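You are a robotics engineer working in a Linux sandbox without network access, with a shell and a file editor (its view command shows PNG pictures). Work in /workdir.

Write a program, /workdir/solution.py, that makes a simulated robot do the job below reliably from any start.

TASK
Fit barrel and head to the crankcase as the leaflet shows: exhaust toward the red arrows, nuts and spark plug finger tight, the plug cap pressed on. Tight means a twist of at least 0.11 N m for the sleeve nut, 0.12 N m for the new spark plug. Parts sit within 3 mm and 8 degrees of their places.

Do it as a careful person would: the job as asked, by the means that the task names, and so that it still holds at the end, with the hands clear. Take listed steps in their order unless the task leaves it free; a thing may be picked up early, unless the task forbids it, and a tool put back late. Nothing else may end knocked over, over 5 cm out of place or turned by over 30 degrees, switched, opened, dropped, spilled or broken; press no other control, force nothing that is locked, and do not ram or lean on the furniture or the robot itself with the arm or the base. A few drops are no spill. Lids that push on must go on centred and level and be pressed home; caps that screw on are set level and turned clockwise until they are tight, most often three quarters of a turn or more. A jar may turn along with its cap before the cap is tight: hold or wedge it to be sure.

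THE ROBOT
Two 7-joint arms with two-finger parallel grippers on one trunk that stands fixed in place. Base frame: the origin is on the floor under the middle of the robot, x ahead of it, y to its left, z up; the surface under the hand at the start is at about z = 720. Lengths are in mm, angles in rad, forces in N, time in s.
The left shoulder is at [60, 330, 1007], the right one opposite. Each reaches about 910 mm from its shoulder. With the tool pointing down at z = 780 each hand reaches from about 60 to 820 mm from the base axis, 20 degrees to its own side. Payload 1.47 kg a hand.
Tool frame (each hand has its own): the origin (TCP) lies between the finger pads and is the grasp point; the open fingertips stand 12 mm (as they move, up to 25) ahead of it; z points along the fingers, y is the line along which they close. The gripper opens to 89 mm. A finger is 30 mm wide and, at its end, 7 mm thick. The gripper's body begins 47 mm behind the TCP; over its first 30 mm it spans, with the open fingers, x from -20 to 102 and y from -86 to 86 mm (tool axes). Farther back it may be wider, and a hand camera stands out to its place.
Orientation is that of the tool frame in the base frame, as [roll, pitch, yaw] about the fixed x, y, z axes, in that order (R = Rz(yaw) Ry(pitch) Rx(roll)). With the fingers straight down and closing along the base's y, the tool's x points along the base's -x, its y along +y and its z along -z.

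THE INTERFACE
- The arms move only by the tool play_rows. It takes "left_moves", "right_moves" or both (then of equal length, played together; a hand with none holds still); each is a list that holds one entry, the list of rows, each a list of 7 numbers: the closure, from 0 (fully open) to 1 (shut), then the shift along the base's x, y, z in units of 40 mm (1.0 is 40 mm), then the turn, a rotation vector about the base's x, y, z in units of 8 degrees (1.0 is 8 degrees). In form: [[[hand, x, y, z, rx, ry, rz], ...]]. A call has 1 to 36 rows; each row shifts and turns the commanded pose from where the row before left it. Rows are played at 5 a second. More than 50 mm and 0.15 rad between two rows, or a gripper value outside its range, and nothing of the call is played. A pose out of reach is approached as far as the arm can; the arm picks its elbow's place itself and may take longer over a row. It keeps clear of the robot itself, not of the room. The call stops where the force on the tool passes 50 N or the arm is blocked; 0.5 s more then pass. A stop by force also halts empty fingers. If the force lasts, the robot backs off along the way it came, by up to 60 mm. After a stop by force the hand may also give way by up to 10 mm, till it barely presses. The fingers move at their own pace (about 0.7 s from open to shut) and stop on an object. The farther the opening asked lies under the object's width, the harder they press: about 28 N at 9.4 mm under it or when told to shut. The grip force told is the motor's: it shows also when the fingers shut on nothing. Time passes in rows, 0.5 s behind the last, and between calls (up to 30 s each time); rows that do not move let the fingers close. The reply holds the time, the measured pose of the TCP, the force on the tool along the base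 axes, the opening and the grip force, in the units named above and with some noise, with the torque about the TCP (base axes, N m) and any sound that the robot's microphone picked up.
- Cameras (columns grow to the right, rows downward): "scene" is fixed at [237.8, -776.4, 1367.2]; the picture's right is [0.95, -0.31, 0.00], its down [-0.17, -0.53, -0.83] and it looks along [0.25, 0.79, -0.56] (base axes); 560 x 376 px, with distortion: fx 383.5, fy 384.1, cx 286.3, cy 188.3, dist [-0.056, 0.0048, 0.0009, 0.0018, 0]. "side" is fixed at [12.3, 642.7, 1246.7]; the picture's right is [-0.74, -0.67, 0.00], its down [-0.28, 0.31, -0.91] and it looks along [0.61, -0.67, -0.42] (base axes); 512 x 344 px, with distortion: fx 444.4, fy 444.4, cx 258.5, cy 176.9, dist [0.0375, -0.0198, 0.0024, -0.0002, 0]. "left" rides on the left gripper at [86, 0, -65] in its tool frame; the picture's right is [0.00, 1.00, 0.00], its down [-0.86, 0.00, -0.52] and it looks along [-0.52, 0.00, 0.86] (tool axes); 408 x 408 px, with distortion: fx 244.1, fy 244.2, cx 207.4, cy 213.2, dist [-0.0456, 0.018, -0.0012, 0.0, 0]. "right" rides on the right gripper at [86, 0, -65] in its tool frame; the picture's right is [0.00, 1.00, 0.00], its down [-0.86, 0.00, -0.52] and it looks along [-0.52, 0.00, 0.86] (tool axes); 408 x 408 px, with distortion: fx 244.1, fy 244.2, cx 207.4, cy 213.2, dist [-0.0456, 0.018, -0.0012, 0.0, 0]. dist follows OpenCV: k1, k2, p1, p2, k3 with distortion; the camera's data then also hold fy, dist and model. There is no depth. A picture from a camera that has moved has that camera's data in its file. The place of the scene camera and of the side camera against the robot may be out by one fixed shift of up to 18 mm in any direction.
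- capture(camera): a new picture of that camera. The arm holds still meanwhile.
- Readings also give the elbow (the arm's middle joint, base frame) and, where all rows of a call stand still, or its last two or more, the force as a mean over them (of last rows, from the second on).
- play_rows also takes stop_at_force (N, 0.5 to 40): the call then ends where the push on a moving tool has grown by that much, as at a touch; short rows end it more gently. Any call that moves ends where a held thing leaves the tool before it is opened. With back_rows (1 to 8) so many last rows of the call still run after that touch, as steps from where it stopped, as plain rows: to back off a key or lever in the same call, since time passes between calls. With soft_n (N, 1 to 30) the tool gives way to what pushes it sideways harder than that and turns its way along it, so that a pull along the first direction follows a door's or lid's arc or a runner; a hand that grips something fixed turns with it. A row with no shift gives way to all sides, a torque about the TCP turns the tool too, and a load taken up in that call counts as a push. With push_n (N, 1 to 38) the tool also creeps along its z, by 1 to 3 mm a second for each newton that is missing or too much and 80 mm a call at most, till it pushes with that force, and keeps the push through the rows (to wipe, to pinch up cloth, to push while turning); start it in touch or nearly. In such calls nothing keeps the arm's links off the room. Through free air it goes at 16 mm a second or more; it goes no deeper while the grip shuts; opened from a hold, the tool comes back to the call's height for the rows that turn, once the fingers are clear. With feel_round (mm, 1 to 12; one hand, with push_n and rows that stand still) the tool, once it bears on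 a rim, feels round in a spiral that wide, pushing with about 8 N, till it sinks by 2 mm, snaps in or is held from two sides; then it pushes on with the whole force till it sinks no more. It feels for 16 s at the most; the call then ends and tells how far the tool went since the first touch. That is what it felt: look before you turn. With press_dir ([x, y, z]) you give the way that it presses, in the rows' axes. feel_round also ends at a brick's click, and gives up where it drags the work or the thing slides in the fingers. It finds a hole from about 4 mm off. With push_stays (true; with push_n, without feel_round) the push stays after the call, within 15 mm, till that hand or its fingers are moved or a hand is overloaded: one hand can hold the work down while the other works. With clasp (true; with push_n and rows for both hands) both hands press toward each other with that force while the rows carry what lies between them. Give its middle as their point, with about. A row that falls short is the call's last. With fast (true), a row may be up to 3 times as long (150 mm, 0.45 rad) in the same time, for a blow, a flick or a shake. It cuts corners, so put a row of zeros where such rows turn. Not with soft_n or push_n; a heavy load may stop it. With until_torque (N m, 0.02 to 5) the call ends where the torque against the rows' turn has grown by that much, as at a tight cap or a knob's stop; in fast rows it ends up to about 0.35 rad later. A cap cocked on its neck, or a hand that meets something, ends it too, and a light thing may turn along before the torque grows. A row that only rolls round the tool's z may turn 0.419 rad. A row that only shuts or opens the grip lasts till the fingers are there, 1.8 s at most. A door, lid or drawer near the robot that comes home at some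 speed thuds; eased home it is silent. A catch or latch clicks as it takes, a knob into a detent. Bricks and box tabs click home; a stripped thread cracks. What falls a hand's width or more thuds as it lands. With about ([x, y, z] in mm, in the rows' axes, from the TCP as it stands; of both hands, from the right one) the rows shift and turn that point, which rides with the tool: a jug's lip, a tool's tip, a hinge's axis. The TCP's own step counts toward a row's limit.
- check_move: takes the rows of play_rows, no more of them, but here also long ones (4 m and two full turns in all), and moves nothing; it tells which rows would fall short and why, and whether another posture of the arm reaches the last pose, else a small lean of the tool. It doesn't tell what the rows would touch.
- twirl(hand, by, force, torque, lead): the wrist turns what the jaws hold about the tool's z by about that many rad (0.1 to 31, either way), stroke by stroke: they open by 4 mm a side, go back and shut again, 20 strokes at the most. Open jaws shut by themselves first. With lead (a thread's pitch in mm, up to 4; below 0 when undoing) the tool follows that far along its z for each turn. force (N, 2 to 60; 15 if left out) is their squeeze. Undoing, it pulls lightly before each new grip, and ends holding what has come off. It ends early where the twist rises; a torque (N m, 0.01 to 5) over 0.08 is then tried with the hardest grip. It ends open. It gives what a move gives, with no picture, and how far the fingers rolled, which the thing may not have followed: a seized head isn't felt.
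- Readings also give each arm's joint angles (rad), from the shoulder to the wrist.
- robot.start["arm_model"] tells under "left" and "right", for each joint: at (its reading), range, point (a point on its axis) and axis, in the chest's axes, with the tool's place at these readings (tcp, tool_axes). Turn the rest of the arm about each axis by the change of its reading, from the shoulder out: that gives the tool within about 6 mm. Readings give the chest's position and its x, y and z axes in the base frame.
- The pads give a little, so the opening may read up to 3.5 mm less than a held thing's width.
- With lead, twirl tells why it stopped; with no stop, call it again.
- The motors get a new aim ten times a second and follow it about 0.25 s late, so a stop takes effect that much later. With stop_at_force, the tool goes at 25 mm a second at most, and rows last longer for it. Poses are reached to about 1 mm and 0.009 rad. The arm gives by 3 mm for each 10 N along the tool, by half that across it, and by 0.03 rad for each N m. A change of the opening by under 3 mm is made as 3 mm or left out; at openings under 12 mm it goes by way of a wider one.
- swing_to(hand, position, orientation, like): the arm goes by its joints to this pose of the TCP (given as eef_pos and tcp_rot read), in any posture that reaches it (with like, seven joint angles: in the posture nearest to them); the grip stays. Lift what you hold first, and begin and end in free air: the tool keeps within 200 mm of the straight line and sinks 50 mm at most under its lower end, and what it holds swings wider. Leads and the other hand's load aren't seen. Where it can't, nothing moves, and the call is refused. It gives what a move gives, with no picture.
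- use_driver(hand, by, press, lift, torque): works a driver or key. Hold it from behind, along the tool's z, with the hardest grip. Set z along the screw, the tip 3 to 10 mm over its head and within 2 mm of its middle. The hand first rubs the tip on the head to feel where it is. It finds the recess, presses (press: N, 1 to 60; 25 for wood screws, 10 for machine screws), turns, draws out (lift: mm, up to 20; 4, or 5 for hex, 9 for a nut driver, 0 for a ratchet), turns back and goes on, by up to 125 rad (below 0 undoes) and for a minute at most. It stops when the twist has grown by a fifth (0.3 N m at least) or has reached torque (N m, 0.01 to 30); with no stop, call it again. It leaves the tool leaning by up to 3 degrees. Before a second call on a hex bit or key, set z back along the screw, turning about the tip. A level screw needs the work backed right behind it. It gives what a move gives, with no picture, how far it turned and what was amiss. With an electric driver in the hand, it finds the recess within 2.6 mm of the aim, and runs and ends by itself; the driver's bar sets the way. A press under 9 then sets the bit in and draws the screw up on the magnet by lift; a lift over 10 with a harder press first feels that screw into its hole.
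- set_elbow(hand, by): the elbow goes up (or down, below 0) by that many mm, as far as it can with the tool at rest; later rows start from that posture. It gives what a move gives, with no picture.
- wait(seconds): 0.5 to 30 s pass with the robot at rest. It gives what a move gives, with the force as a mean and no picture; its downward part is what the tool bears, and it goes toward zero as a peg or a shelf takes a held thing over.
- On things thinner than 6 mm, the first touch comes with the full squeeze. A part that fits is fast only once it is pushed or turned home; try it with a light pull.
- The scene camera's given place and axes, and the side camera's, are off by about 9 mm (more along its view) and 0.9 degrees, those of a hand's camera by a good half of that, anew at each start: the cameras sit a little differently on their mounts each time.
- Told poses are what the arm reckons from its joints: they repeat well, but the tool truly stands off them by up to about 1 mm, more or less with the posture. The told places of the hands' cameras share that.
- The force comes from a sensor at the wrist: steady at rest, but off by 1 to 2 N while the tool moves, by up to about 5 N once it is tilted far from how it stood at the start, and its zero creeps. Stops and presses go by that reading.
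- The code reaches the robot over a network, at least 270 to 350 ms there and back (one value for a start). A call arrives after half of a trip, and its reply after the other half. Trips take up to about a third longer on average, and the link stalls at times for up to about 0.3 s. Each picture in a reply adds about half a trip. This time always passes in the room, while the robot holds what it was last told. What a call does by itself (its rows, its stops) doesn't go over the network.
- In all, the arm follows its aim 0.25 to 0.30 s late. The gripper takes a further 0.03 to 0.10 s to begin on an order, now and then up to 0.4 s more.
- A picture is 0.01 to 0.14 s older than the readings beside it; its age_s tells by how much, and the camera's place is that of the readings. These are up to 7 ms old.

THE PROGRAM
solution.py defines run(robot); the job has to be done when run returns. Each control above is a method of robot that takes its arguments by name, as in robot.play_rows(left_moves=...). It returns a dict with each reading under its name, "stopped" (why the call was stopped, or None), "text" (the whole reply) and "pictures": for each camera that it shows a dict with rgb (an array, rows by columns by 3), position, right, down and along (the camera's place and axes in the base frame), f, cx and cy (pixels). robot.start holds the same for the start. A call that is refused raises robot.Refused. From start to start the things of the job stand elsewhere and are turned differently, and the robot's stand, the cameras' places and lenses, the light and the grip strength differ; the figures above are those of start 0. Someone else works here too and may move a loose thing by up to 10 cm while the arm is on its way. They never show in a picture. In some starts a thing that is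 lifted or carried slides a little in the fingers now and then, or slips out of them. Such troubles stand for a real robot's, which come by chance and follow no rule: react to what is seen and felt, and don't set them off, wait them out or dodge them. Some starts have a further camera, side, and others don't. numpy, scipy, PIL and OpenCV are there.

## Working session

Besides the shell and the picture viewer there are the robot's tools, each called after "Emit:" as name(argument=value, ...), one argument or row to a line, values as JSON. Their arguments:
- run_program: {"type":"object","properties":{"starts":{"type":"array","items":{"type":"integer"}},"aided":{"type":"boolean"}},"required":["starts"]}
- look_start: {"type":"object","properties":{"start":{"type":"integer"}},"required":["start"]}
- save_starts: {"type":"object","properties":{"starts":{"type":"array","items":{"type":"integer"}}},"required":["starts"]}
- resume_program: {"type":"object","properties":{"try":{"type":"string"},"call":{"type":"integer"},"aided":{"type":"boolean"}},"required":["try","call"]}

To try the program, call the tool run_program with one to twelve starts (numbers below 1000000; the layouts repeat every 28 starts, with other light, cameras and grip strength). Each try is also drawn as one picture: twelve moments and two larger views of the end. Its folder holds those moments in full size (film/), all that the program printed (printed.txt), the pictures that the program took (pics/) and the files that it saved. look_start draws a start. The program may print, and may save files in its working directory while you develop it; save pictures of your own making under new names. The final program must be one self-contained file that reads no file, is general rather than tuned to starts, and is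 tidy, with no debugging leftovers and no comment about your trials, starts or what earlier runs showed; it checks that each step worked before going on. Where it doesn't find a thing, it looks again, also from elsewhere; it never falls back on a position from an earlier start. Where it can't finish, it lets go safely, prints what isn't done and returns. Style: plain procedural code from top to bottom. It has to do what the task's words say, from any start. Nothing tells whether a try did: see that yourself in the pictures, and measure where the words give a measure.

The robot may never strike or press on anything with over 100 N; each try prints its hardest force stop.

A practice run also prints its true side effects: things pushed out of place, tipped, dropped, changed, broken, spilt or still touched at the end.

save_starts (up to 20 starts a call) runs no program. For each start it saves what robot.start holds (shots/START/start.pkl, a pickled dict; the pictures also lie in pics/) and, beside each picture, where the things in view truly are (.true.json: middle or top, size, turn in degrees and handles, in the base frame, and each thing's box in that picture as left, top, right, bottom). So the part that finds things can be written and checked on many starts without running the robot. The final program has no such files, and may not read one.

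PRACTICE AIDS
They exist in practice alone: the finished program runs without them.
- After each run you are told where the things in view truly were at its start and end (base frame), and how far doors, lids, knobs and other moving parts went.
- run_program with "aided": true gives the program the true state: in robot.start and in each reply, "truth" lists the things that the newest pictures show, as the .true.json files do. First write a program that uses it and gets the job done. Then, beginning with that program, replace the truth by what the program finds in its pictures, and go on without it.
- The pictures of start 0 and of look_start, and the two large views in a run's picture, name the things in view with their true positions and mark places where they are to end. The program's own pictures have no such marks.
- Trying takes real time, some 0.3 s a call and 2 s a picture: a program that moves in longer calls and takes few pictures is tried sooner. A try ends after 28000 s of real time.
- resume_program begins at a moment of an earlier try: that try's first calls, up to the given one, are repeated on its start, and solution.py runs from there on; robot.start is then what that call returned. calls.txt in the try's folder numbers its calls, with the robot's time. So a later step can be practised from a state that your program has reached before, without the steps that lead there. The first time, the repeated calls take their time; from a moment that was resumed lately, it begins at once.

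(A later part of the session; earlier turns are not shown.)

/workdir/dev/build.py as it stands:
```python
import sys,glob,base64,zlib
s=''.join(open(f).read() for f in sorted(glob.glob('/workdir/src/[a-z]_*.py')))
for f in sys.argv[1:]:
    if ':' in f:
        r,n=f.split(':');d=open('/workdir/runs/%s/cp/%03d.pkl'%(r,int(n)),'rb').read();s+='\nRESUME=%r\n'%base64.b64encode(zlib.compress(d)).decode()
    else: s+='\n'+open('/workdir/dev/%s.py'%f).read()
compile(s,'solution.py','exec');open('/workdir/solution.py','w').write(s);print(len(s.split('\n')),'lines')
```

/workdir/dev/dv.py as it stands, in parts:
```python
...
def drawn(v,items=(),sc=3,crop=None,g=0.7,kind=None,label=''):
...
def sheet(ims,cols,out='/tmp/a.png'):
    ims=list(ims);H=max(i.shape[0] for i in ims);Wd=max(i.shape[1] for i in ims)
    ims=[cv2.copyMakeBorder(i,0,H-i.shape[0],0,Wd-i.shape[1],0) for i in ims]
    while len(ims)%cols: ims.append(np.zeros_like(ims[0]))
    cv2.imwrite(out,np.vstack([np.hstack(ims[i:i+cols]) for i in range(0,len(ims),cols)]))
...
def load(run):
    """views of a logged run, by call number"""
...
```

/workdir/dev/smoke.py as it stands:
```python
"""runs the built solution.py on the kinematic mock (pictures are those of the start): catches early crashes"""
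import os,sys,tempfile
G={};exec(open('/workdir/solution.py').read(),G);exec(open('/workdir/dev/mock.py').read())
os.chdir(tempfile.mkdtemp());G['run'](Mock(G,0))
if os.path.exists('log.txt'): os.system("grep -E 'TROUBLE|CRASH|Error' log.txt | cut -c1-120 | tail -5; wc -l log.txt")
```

```bash
cd /workdir; grep -a "TROUBLE\|CRASH\|fit .*\(take\|fit_rod\)\|load\|HEARD\|DONE\|nut_on\|take\|lay_down" runs/050_start1704/log.txt | cut -c1-190 | head -70;  cat > /tmp/v1.py <<'E'
exec(open('/workdir/dev/dv.py').read())
V=load('050_start1704');ims=[]
for c in [c for c,v in V.items() if 'examine_rod' in v['where'] or v['where'].startswith('take')][:6]:
    ims.append(drawn(V[c],[],1.47,label=str(c)))
sheet(ims,3)
E
python /tmp/v1.py
```

```text
510 827 TROUBLE test: straight to the recovery run<<module><_run_code<_run_module_as_main
546 891 fit brass 2 [438.3 -129.9 739.7] by [0.1 0.1 0.7] [-1.2 3.5 -0.4] 0.90 fit_rod
546 891 fit brass 2 [438.4 -130 739.5] by [0.1 -0.1 3.5] [-16.4 -14.8 0] 0.89 fit_rod
546 891 fit brass 2 [438.1 -129.9 739.5] by [-0.2 0.1 3.5] [20.7 11.6 1.2] 0.90 fit_rod
546 891 fit brass 2 [437.6 -129.6 744.7] by [-0.3 0.8 -4.3] [3.7 1.3 -0.3] 0.44 fit_rod
546 891 fit brass 2 [438.3 -130 739] by [0 0 0] [0 0 -0.1] 0.86 fit_rod
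547 893 . r [397.7 -180.7 808.4] [0 -0.1 -0.3] 0.01 w29.5/0 jaws<take 
548 896 . r [356.3 -140.3 1014.3] [0.5 -0.1 -0.3] 0.02 w29.5/0 travel<take 
549 898 . r [424.6 -117.5 800.6] [0.5 0.1 0.4] 0.01 w29.5/0 travel<take 
550 899 . r [425 -117 784.5] [0.3 0 0.2] 0.03 w29.5/0 travel<take 
551 899 look r take 
551 899 fit brass 1 [438.8 -129.1 739] by [0.5 0.9 0] [0 0 -0.1] 0.91 take
552 900 . r [425.9 -117 778.2] [0.2 0.1 -0.1] 0.03 w29.5/0 settle<take 
553 902 . r [425.2 -115.9 778.2] [0.1 -0.1 -0.1] 0.05 w29.5/0 settle<take 
554 903 . r [425.2 -116.6 778.5] [0.4 -0.1 0.1] 0.02 w29.5/0 settle<take 
555 904 . r [425.1 -116.4 778.5] [0.4 -0.1 0.1] 0.03 w29.5/0 slide<take 
556 907 . r [425.2 -116.9 760.5] [0.3 0 0.1] 0.03 w29.5/0 slide<take 
557 908 . r [425 -116.7 759.6] [0.3 0.1 0.4] 0.02 w16.1/28 jaws<take 
558 910 . r [425.1 -116 784.4] [0.2 0 -0.2] 0.03 w16.1/28 take 
559 910 look r measure_load<measure_load<put_on 
559 910 load nut [438.4 -128.6 763.8] tilt 90 by [-0.1 0.3 0] [0.1 0.1 0] 0.69 0.74
560 912 TROUBLE the right hand did not get where it was sent (stopped in row 1 (right hand): the held thing left the tool; the commanded pose is now the measured one) travel<put_on
583 956 fit brass 2 [570.1 37.9 749.9] by [0.8 -0.1 2.9] [0.7 -0.7 0.6] 0.69 fit_rod
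583 956 fit brass 2 [570.2 37.6 749.3] by [2.1 0.9 13.3] [-13.9 -19.7 0.3] 0.67 fit_rod
583 956 fit brass 2 [571.2 36.4 745.5] by [3 -0.3 9.5] [8.1 17.6 0.4] 0.67 fit_rod
583 956 fit brass 2 [569.3 39.8 757.2] by [-1 0.7 0.2] [-3.2 12.2 -7.1] 0.37 fit_rod
583 956 fit brass 2 [570.9 36.9 747] by [0.9 -1 0] [0 0 -0.1] 0.69 fit_rod
584 966 . r [589.6 98.8 809.6] [0.1 0 0.1] 0.02 w43.2/0 jaws<take 
585 968 . r [590.6 55.6 1026.8] [0.2 -0.1 -0.3] 0.02 w43.2/0 travel<take 
586 971 . r [492.3 22.6 1053.7] [0.1 -0.2 -0.1] 0.03 w43.2/0 travel<take 
587 972 . r [477.9 91.8 932.4] [0.3 -0.2 -0.6] 0.03 w43.2/0 travel<take 
588 973 . r [566.9 49.7 789.5] [0.1 -0.3 -0.2] 0.05 w43.2/0 travel<take 
589 973 look r take 
589 973 fit brass 1 [567.9 35.8 747] by [-3.1 -1.1 0] [0 0 -0.9] 0.64 take
590 975 . r [565.4 48.6 784.9] [0.3 -0.2 0] 0.02 w43.2/0 settle<take 
591 976 . r [564.1 48.3 783.9] [0.1 -0.3 -0.2] 0.03 w43.2/0 settle<take 
592 977 . r [564.3 48.2 783.9] [0.1 -0.3 -0.2] 0.04 w43.2/0 slide<take 
593 980 . r [564.6 49.8 773.8] [0.6 -0.5 1.7] 0.03 w43.2/0 slide<take  row 10 : FORCE
594 982 . r [563.4 52.4 772.5] [1 -0.1 1.9] 0.03 w43.2/0 slide<take  row 5 : FORCE
595 984 . r [563.2 53.9 771.8] [0.7 -0.3 1.7] 0.04 w43.2/0 slide<take  row 5 : FORCE
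596 985 . r [563.2 53.9 771.9] [0.9 -0.4 1.6] 0.04 w43.2/0 jaws<take 
597 986 . r [563.1 53.6 795.6] [0.2 -0.2 0.1] 0.03 w43.2/0 take 
597 986 TROUBLE the fingers did not get hold of the nut take
616 1017 fit brass 2 [569.1 37.4 748.9] by [0.4 -0.1 1.9] [4.1 -3.4 -0.2] 0.86 fit_rod
616 1017 fit brass 2 [569.1 37.4 748.6] by [1.2 1.1 12.6] [-10.5 -22.9 -1.3] 0.84 fit_rod
616 1017 fit brass 2 [565.6 39.4 745.6] by [-2.3 3.1 9.6] [6.1 5.9 3.1] 0.62 fit_rod
616 1017 fit brass 2 [567.5 39.6 755.8] by [-1.9 1 -1.2] [2.4 12.1 -1.1] 0.35 fit_rod
616 1017 fit brass 2 [569.8 36.7 747] by [0.7 -0.7 0] [0 0 -0.1] 0.73 fit_rod
621 1033 . l [249.7 561.8 1097] [0.2 0 -0.5] 0.00 w43.2/0 jaws<take 
622 1037 . l [571.1 52.9 792] [0.2 0.3 0] -0.01 w43.2/0 travel<take 
623 1037 look l take 
623 1037 fit brass 1 [570.5 36.2 747] by [0.6 -0.5 0] [0 0 -0.4] 0.91 take
624 1038 . l [571.5 53.3 785.5] [0.4 0.3 -0.1] -0.04 w43.2/0 settle<take 
625 1039 . l [571.7 52.4 785.1] [0.1 0 0.1] -0.04 w43.2/0 settle<take 
626 1040 . l [571.7 52.4 784.9] [0.2 0.3 -0.1] -0.01 w43.2/0 slide<take 
627 1043 . l [572 52.3 774.5] [0.1 0.5 0.6] -0.04 w43.2/0 slide<take  row 9 : FORCE
628 1045 . l [572.1 52.3 774.4] [0 0.5 0.4] -0.03 w43.2/0 slide<take  row 4 : FORCE
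629 1046 . l [572.1 52.3 774.5] [0.1 0.5 0] -0.02 w43.2/0 jaws<take 
630 1047 . l [571.8 52.6 797.3] [0.1 0.1 -0.1] -0.01 w43.2/0 take 
630 1047 TROUBLE the fingers did not get hold of the nut take
648 1082 fit brass 2 [460 -387.7 739.6] by [0.2 -0.4 0.6] [0.2 1.8 0.5] 0.91 fit_rod
648 1082 fit brass 2 [460 -387.7 739.7] by [0.1 -0.4 3.7] [-19.8 -11.8 0] 0.87 fit_rod
648 1082 fit brass 2 [458.2 -384.3 741] by [-1.7 3 5] [9 -5.4 4] 0.60 fit_rod
648 1082 fit brass 2 [458.8 -385.5 740.8] by [-1 2 -8.2] [10.9 6.6 -6.4] 0.52 fit_rod
648 1082 fit brass 2 [460.2 -388 739] by [0.2 -0.3 0] [0 0 -0.2] 0.86 fit_rod
649 1087 . r [463.2 -395.5 792.5] [-0.1 -0.1 0] 0.02 w24.8/0 jaws<take 
650 1088 . r [462.7 -395.4 800.9] [-0.1 0.1 0.1] 0.02 w24.8/0 travel<take 
651 1090 . r [249.6 -560.6 1097.3] [0 0 0] 0.02 w24.8/0 travel<take 
652 1094 . r [462.4 -444 1055.1] [-0.1 -0.1 -0.1] -0.01 w24.8/0 travel<take 
653 1096 . r [461.8 -390.7 802.2] [-0.5 -0.4 0] -0.04 w24.8/0 travel<take 
```

View /tmp/a.png

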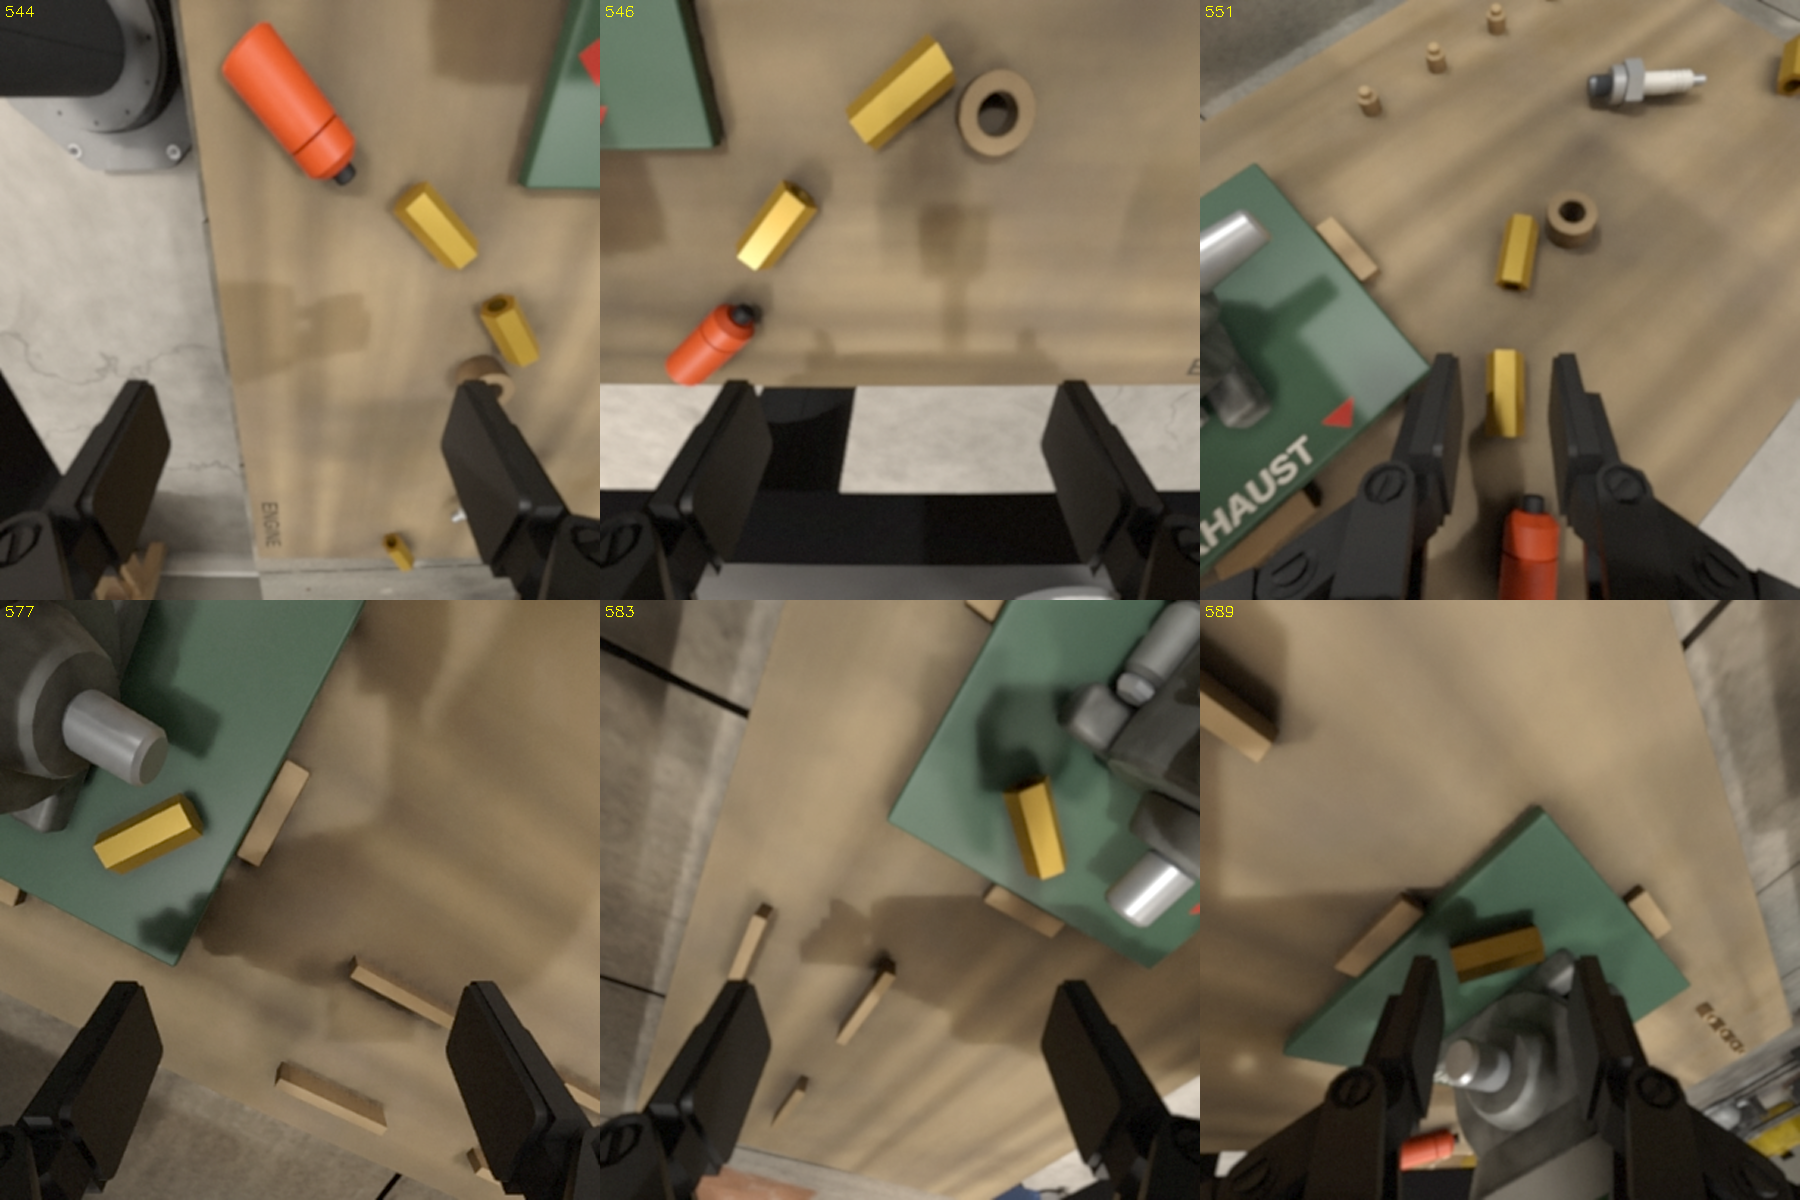

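```bash
cd /workdir && python dev/build.py wrap; python dev/smoke.py 2>&1 | tail -3; python dev/m_late.py 2>&1 | tail -4; python dev/build.py; wc solution.py; grep -n "RESUME\|stop_n\|wrap" solution.py | head
```

```text
2107 lines
130 188 TROUBLE the work was not found look_round
159 log.txt
130: Stopped: the work was not found. Not done: base gasket, barrel, head gasket, head, washer, washer, washer, washer, nut, nut, nut, nut, plug, cap.
80 base gasket True; 263 barrel True; 300 head gasket True; 334 head True; 391 washer True; 334 washer False; 512 washer True; 627 nut True; 699 nut True; 783 nut True; 627 nut False; 993 plug True; 860 plug False; 1103 cap True; 993 cap False; the cap did not snap on
the plug did not get tight
ok
ok2
2011 lines
  2010  14518 102638 solution.py
```

```bash
cd /workdir && sed -n 1,420p solution.py
```

```text
"""Builds up the engine: base gasket, barrel, head gasket, head, four washers and nuts, spark plug and plug cap.

The hands' cameras find the crankcase and the loose parts. Each part is taken, measured in the fingers, felt onto its
place and looked at there. After a trouble the hand is freed, the board is looked over anew and the step is tried again.
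Lengths are in mm, forces in N, torques in N m; angles are in degrees, but for joint angles and rotation vectors.
"""
import cv2
import numpy as np
from scipy.ndimage import map_coordinates
from scipy.sparse.csgraph import dijkstra
from scipy.spatial.transform import Rotation

HANDS = ('left', 'right')
UP = np.array([0., 0., 1.])
OPEN = 88.8
CAMERA = np.array([86., 0., -65.])
STILL = (np.zeros(3), np.zeros(3))

# Heights in the base frame (mm).
BENCH, BOARD, PLATE, DECK, STUD_TOP = 720., 732., 740., 827.6, 938.
BARREL_TOP, HEAD_FOOT, FINS = 901., 902.8, 930.6
STUDS = np.array([(27., 27., 0.), (27., -27., 0.), (-27., 27., 0.), (-27., -27., 0.)])

# Where the board's rails and pegs, fixed relative to the crankcase, hold a thin part's top.
RAILS = [(70, y, 745.5) for y in range(115, 330, 10)]
HOLDERS = {'base gasket': RAILS, 'head gasket': RAILS, 'washer': [(70, y, 743.6) for y in (-160, -210, -260, -310)]}

# What is known of the robot and the room; filled in as the job goes on.
W = {}


class Trouble(Exception):
    """A step did not work out; it may be tried again."""


# ---------------------------------------------------------------- geometry

def turn(axis, degrees):
    return Rotation.from_rotvec(np.multiply.outer(np.radians(degrees), axis)).as_matrix()


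def rotvec(R):
    return Rotation.from_matrix(R).as_rotvec()


def unit(v):
    return v / (np.linalg.norm(v, axis=-1, keepdims=True) + 1e-12)


def heading(v):
    return np.degrees(np.arctan2(v[1], v[0]))


def align(a, b):
    """The shortest turn that takes direction a to b."""
    axis = np.cross(a, b)
    return Rotation.from_rotvec(unit(axis) * np.arctan2(np.linalg.norm(axis), a @ b)).as_matrix()


def tool(yaw, tilt=0.):
    """Fingers down, camera on the side that yaw points to; a tilt leans the fingers that way."""
    return turn(UP, yaw) @ turn([0, -1, 0], tilt) @ np.diag([1., -1., -1.])


def tip(width):
    """How far the fingertips stand ahead of the TCP at this opening."""
    return np.sqrt(55 ** 2 - (width / 2 - 8.935) ** 2) - 29.84


def at(x, y, z):
    """A place given relative to the crankcase (x away from the exhaust side), at height z."""
    centre, R = W['engine']
    return R @ [x, y, 0.] + [centre[0], centre[1], z]


# -------------------------------------------------------------- kinematics

def learn_arms(start):
    chest, axes = np.array(start['chest position']), np.array(start['chest axes']).T
    W['arm'] = {}
    for hand in HANDS:
        model = start['arm_model'][hand]
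        axis = unit(np.array(model['axis']) @ axes.T)
        cross = np.cross(np.eye(3), axis[:, None])
        low, high = np.array(model['range']).T
        W['arm'][hand] = dict(at=np.array(model['at']), low=low + 0.03, high=high - 0.03, axis=axis, cross=cross,
                              square=cross @ cross, point=np.array(model['point']) @ axes.T + chest,
                              tcp=axes @ model['tcp'] + chest, R=axes @ np.array(model['tool_axes']).T)


def shoulder(hand):
    return W['arm'][hand]['point'][0]


def forward(hand, q):
    """Tool places and axes, joint places and axes, for rows of joint angles."""
    arm = W['arm'][hand]
    change = (q - arm['at'])[:, :, None, None]
    turns = np.eye(3) + np.sin(change) * arm['cross'] + (1 - np.cos(change)) * arm['square']
    R, shift = np.tile(np.eye(3), (len(q), 1, 1)), np.zeros((len(q), 3))
    points, axes = np.empty((2, len(q), 7, 3))
    for i in range(7):
        points[:, i], axes[:, i] = R @ arm['point'][i] + shift, R @ arm['axis'][i]
        R = R @ turns[:, i]
        shift = points[:, i] - R @ arm['point'][i]
    return R @ arm['tcp'] + shift, R @ arm['R'], points, axes


def strain(hand, q):
    """How awkward postures are (elbow or wrist rolled, joints near their ends), and the slope of that."""
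    arm = W['arm'][hand]
    weight, off = np.array([0, 0, 1., 0, 0.5, 0, 0.02]), q - [0, 0, -0.3, 0, 0, 0, 0]
    over = np.maximum(q - arm['high'] + 0.45, 0) + np.minimum(q - arm['low'] - 0.3, 0)
    return (weight * off ** 2 + 6 * over ** 2).sum(1), weight * off + 6 * over


def inverse(hand, p, R, q=None, steps=12):
    """Joint angles for rows of poses, and how far they fall short: as rows would move from q, else the easiest."""
    arm = W['arm'][hand]
    free = q is None
    if free:
        out = p - shoulder(hand)
        q = np.tile([0, 0.2, -0.3, 1.7, 0, 1.0, 0], (len(p), 1))
        q[:, 0] = np.arctan2(out[:, 1], out[:, 0]) * arm['axis'][0, 2] + 0.3
        _, seed, _, axes = forward(hand, q)
        twist = seed.transpose(0, 2, 1) @ R
        q[:, 6] = np.arctan2(twist[:, 1, 0] - twist[:, 0, 1], twist[:, 0, 0] + twist[:, 1, 1])
        q[:, 6] *= np.sign(axes[0, 6] @ seed[0, :, 2])
        steps = 36
    q = np.array(np.broadcast_to(q, (len(p), 7)))
    for step in range(steps + 1):
        here, Rh, points, axes = forward(hand, q)
        error = np.c_[p - here, 300 * rotvec(R @ Rh.transpose(0, 2, 1))]
        if step == steps or (not free and np.abs(error).max() < 0.05):
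            break
        J = np.concatenate([np.cross(axes, here[:, None] - points), 300 * axes], 2)
        damped = J.transpose(0, 2, 1) @ J + np.eye(6) * (30 + 40 * np.linalg.norm(error, axis=1))[:, None, None]
        pull = -0.3 * strain(hand, q)[1] if free and 4 < step < steps - 8 else 0 * q
        change = pull + (J @ np.linalg.solve(damped, (error - np.einsum('nj,njk->nk', pull, J))[..., None]))[..., 0]
        q = q + change * np.minimum(1, 0.4 / (np.abs(change).max(1, keepdims=True) + 1e-9))
        if free and step < 12:
            q[:, 6] = (q[:, 6] + np.pi) % (2 * np.pi) - np.pi
        else:
            q = np.clip(q, arm['low'], arm['high'])
    return q, np.linalg.norm(error, axis=1)


def usable(hand, q, bend=0.6):
    """Whether postures leave room for small corrections: the elbow not straight, no joint at its end."""
    arm = W['arm'][hand]
    return (q[:, 3] > bend) & (q > arm['low'] + 0.06).all(1) & (q < arm['high'] - 0.06).all(1)


# -------------------------------------------------------------- clearances

def block(centre, half_x, half_y, top, bottom=0., corner=0., R=None):
    """An upright box with rounded corners, lined up with the crankcase unless R is given."""
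    R = W['engine'][1] if R is None else R
    return [centre[0], centre[1], R[0, 0], R[1, 0], half_x - corner, half_y - corner, corner, bottom, top]


def fixtures():
    """The board and what is fixed on and around it, by name."""
    found = {'bench': block(at(0, 0, 0), 2000, 2000, BENCH),
             'board': block(at(-30, 0, 0), 165, 390, BOARD),
             'plate': block(at(0, 0, 0), 75, 90, PLATE),
             'case': block(at(0, 0, 0), 54, 42, DECK, corner=12),
             'shaft': block(at(0, -6, 0), 12, 74, 792, 760),
             'shelf': block(at(450, 25, 0), 257, 385, 850, 805),
             'on shelf': block(at(500, 25, 0), 255, 385, 1050, 805),
             'left clutter': block(at(100, 800, 0), 300, 290, 930),
             'right clutter': block(at(0, -900, 0), 300, 290, 830),
             'far clutter': block(at(400, -600, 0), 260, 260, 790, corner=70),
             'stand': block([-100, 0], 250, 700, 750, R=np.eye(3)),
             'post': block([-100, 0], 40, 40, 1600, R=np.eye(3)),
             'holder': block(at(-65.5, -185, 0), 12, 12, 749, corner=12)}
    for k, (x, y) in enumerate([(1, 0), (-1, 0), (0, 1), (0, -1)]):
        found['jig %d' % k] = block(at(81 * x, 96 * y, 0), 5 + 16 * abs(y), 5 + 16 * abs(x), 739)
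        found['peg %d' % k] = block(at(*HOLDERS['washer'][k]), 6, 6, 743, corner=6)
    edge, R = W['leaflet'] or (at(158, 110, 0), W['engine'][1])
    for top, below in ((875, 850), (905, 875), (945, 905), (1000, 945), (1070, 1000), (1160, 1070)):
        found['leaflet %d' % top] = block(edge + R @ [98 + (below - 850) / 3, 85, 0], 100, 220, top, 850, R=R)
    for hand in HANDS:
        found[hand + ' arm base'] = block(shoulder(hand), 70, 70, 1080, corner=70)
    for y, half in ((185, 32.5), (300, 31)):
        for side in (half, -half):
            found['rail %s' % side] = block(at(70 + side, y, 0), 3, half - 2.5, 744)
    return found


def tipped(part):
    """Whether this is a barrel that does not stand on its foot; its +x then is the side that has risen."""
    return part['kind'] == 'barrel' and part['R'][2, 2] < 0.995


def part_block(part):
    p, R, kind = part['p'], part['R'], KINDS[part['kind']]
    if tipped(part):
        return block(p - 41 * R[:, 2], 65, 70, p[2] + 45 * R[2, 0], corner=40, R=turn(UP, heading(R[:, 2])))
    if 'radius' not in kind:
        (x0, y0, _), (x1, y1, z1) = kind['box']
        return block(p + R @ [(x0 + x1) / 2, 0, 0], (x1 - x0) / 2, (y1 - y0) / 2, p[2] + z1, corner=8, R=R)
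    half, radius, rise, run = kind['box'][1][2], kind['radius'], abs(R[2, 2]), np.hypot(*R[:2, 2])
    return block(p, half * run + radius * rise, radius, p[2] + half * rise + radius * run, corner=2,
                 R=turn(UP, heading(R[:, 2])))


def obstacles(without=None, unseen=True):
    """The fixtures, the engine as far as it is built, the loose parts but for one, and room not yet looked into."""
    loose = [part_block(part) for part in W['loose'] if part is not without]
    return np.array([*W['fixtures'].values(), *sum(W['built'].values(), []), *loose, *W['unseen'] * unseen])


def other_arm(hand, q=None):
    """Blocks round the other arm, as it stands or in posture q."""
    p, _, points, _ = (v[0] for v in forward(other(hand), (joints(other(hand)) if q is None else q)[None]))
    balls = [(p + 95 * UP, 125)] + [(points[3] + share * (points[end] - points[3]), 75)
                                    for end in (1, 4) for share in (0, 0.35, 0.7, 1)]
    return np.array([block(middle, r, r, middle[2] + r, middle[2] - r, r, np.eye(3)) for middle, r in balls])


def gaps(balls, radii, blocks, far=40.):
    """For sets of balls (sets, balls, 3), the gap that each ball leaves to the nearest block, if that is not far."""
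    low, high = balls.min((0, 1)) - radii.max() - far, balls.max((0, 1)) + radii.max() + far
    least = np.full(balls.shape[:2], far + radii.max(), np.float32)
    x, y, z = np.moveaxis(balls.astype(np.float32), 2, 0)
    for cx, cy, cos, sin, hx, hy, corner, bottom, top in blocks.astype(np.float32):
        size = np.array([abs(cos) * hx + abs(sin) * hy, abs(sin) * hx + abs(cos) * hy]) + corner
        if top < low[2] or np.any([cx, cy] + size < low[:2]) or np.any([cx, cy] - size > high[:2]):
            continue
        a = np.abs((x - cx) * cos + (y - cy) * sin) - hx
        b = np.abs((y - cy) * cos - (x - cx) * sin) - hy
        side = np.hypot(np.maximum(a, 0), np.maximum(b, 0)) + np.minimum(np.maximum(a, b), 0) - corner
        over = np.maximum(z - top, bottom - z)
        least = np.minimum(least, np.hypot(np.maximum(side, 0), np.maximum(over, 0))
                           + np.minimum(np.maximum(side, over), 0))
    return least - radii


def hand_balls(width):
    """Balls (x, y, z, radius; tool frame) that cover the gripper; all but the fingers' include a margin."""
    half, end, swing = width / 2, tip(width), 0.85 * (1 - width / OPEN)
    balls = [(x, half + y, end - z, 0) for x in (-15, -7.5, 0, 7.5, 15)
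             for y, z in ((0, 0), (7, 0), (7, 7), (12, 14), (12, 24), (12, 36), (0, 12))]
    root = np.array([half + 9, end - 46])
    bend = [28 + 52 * np.cos(swing) - 23 * np.sin(swing), -92 + 52 * np.sin(swing) + 23 * np.cos(swing)]
    balls += [(0, *(root + t * (bend - root)), r) for t, r in ((0, 15), (0.5, 13), (1, 13))]
    balls += [(0, 34, -70, 28), (0, 26, -100, 35), (0, 16, -135, 41), (0, 48, -54, 11), (-46, 12, -90, 16),
              (-46, 12, -114, 16), (14, 22, -55, 13), (-14, 22, -55, 13)]
    balls += [(x, -y, z, r) for x, y, z, r in balls]
    balls += [(0, 0, -70, 28), (94, 0, -83, 29), (62, 0, -108, 14), (0, 0, -175, 48), (0, 0, -215, 48),
              (0, 0, -255, 50)]
    return np.array(balls, float)


def load_balls(hand):
    """Balls (tool frame) over the faces of what the hand holds."""
    held = W['held']
    if not held or held['hand'] != hand:
        return np.zeros((0, 4))
    grid = np.meshgrid(*[np.linspace(a, b, int((b - a) / 24) + 2) for a, b in zip(*KINDS[held['kind']]['box'])])
    points = np.stack(grid, -1).reshape(-1, 3) @ held['R'].T + held['p']
    return np.c_[points, np.zeros(len(points))]


def hand_gap(p, R, balls, blocks):
    return gaps(p[:, None] + balls[:, :3] @ R.transpose(0, 2, 1), balls[:, 3], blocks).min(1)


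def arm_gap(hand, q, blocks):
    points = forward(hand, q)[2]
    share = np.linspace(0, 1, 5)[:, None]
    balls = points[:, None, 4] * (1 - share) + points[:, None, 3] * share
    return gaps(balls, np.array([68., 60, 60, 62, 70]), blocks).min(1)


# ------------------------------------------------------------------ moving

def other(hand):
    return HANDS[hand == HANDS[0]]


def pose(hand):
    now = W['now']
    return np.array(now[hand + '_eef_pos'], float), Rotation.from_euler('xyz', now[hand + '_tcp_rot']).as_matrix()


def joints(hand):
    return np.array(W['now'][hand + '_joint angles'], float)


def opening(hand):
    return W['now'][hand + '_gripper_width']


def felt(hand):
    """The force on the tool; a mean, where the last call gave one."""
    return np.array(W['now'].get(hand + '_mean force', W['now'][hand + '_contact_force']), float)


def call(name, **arguments):
    try:
        W['now'] = getattr(W['robot'], name)(**arguments)
    except W['robot'].Refused as refusal:
        raise Trouble('%s was refused: %s' % (name, refusal))
    W['heard'] += str(W['now'].get('heard', ''))
    return W['now']['stopped']


def play(hand, steps, **options):
    """Plays steps of (shift in mm, rotation vector in rad); returns why they were stopped, if so."""
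    closure = float(np.clip(1 - W['asked'][hand] / OPEN, 0, 1))
    rows = [[closure, *map(float, np.divide(d, 40)), *map(float, np.degrees(v) / 8)] for d, v in steps]
    for first in range(0, len(rows), 36):
        if call('play_rows', **{hand + '_moves': [rows[first:first + 36]]}, **options):
            break
    return W['now']['stopped']


def jaws(hand, width):
    W['asked'][hand] = width
    play(hand, [STILL] * 2)


def move(hand, p, R=None, step=30., **options):
    """A straight move; returns why it was stopped, if so."""
    here, Rh = pose(hand)
    d, v = p - here, np.zeros(3) if R is None else rotvec(R @ Rh.T)
    n = int(max(1, np.ceil(np.linalg.norm(d) / step), np.ceil(np.linalg.norm(v) / 0.12)))
    return play(hand, [(d / n, v / n)] * n, **options)


def shift(hand, d, **options):
    return move(hand, pose(hand)[0] + d, **options)


def must_move(hand, p, R=None, **options):
    stopped = move(hand, p, R, **options)
    if stopped or np.linalg.norm(pose(hand)[0] - p) > 8:
        raise Trouble('the %s hand did not get where it was sent (%s)' % (hand, stopped))


def settle(hand, point, place, R, within=0.4):
    """Brings a point of the tool frame to a place as exactly as the joints' steps allow."""
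    zero = felt(hand)
    for attempt in range(14):
        if np.linalg.norm(felt(hand) - zero) > 12:
            raise Trouble('the %s hand is held up' % hand)
        p, Rh = pose(hand)
        error = place - p - Rh @ point
        angle = rotvec(R @ Rh.T)
        if np.hypot(*error[:2]) < within * (1 + attempt / 14) and abs(error[2]) < 0.7 and np.abs(angle).max() < 0.006:
            return
        if attempt == 0:
            must_move(hand, place - R @ point, R, step=15)
        else:
            dither = W['dice'].normal(0, 0.001, 3)
            must_move(hand, p + 0.7 * error, Rotation.from_rotvec(0.6 * angle + dither).as_matrix() @ Rh)


def swing(hand, q, p=None, R=None, splits=2):
    """A joint move to posture q; a wide one is made in parts, so that it keeps to the way that was checked."""
    way, axes = forward(hand, np.linspace(joints(hand), q, 9))[:2]
    goal, Rg = (way[-1], axes[-1]) if p is None else (p, R)
    wide = (np.linalg.norm(way - np.linspace(way[0], way[-1], 9), axis=1).max() > 140
            or way[:, 2].min() < min(way[0, 2], way[-1, 2]) - 30)
    if not (wide and splits):
        try:
            stopped = call('swing_to', hand=hand, position=goal.tolist(), like=q.tolist(),
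                           orientation=Rotation.from_matrix(Rg).as_euler('xyz').tolist())
        except Trouble:
            if not splits:
                raise
        else:
            if stopped or np.linalg.norm(pose(hand)[0] - goal) > (25 if p is None else 8):
                raise Trouble('the %s arm did not get where it was sent (%s)' % (hand, stopped))
            return
    swing(hand, (joints(hand) + q) / 2, splits=splits - 1)
    swing(hand, q, p, R, splits - 1)


def posture_gaps(hand, q, balls, blocks):
    return np.minimum(hand_gap(*forward(hand, q)[:2], balls, blocks), arm_gap(hand, q, blocks))


def free_way(hand, a, b, balls, blocks):
    """Whether a joint move keeps its distance from all blocks; near its two ends a smaller one will do."""
    length = np.abs(b - a).max()
    way = np.linspace(0, 1, int(length / 0.03) + 4)
    gap = posture_gaps(hand, a + np.outer(way, b - a), balls, blocks)
    return np.all(gap >= np.minimum(18, np.minimum(gap[0] + 40 * length * way, gap[-1] + 40 * length * (1 - way)) - 2))


def headroom(hand, q, balls, blocks):
    """How far straight up from posture q the hand has the most room for a swing, and the posture there."""
    lifts = np.arange(0., 81, 8)
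    p, R = forward(hand, np.tile(q, (len(lifts), 1)))[:2]
    above, short = inverse(hand, p + np.outer(lifts, UP), R, q)
    gap = posture_gaps(hand, above, balls, blocks)
    open_way = np.cumprod((lifts == 0) | (short < 0.5) & usable(hand, above) & (gap > min(gap[0] - 1, 3)))
    best = np.argmax(np.where(open_way, np.minimum(gap, 22) - lifts / 50, -np.inf))
    return lifts[best], above[best]


def nearby(hand, seeds, away, twist=0.):
    """Postures near these, with the tool shifted by away and turned a little by lot."""
    places, axes = forward(hand, seeds)[:2]
    places += away
    places[:, 2] = np.minimum(places[:, 2], 1170)
    axes = Rotation.from_rotvec(W['dice'].normal(0, twist, away.shape)).as_matrix() @ axes
    return inverse(hand, places, axes, seeds, 15)[0]


def way_out(hand, q, balls, blocks):
    """Postures that lead from q in short steps toward more room and height."""
    steps = [q]
    for _ in range(10):
        near = nearby(hand, np.tile(steps[-1], (100, 1)), W['dice'].normal(0, 25, (100, 3)), 0.08)
        worth = np.minimum(posture_gaps(hand, near, balls, blocks), 25) + forward(hand, near)[0][:, 2] / 12
        best = [k for k in np.argsort(-worth) if usable(hand, near[k:k + 1])][:12]
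```

```bash
cd /workdir && cp solution.py dev/final_b.py && python -c "import ast;ast.parse(open('solution.py').read())" && grep -n "open(\|np.load\|imwrite\|imread\|truth" solution.py; grep -n "print(" solution.py
```

```text
867:                print(trouble)
1331:            print(trouble)
1399:            print(trouble)
1465:            print(trouble)
1965:            print(trouble)
1981:                print(trouble)
1995:        print(trouble)
2000:            print(trouble)
2009:        print('Stopped: %s. Not done: %s.' % (trouble, ', '.join(W['wanted'])))
```

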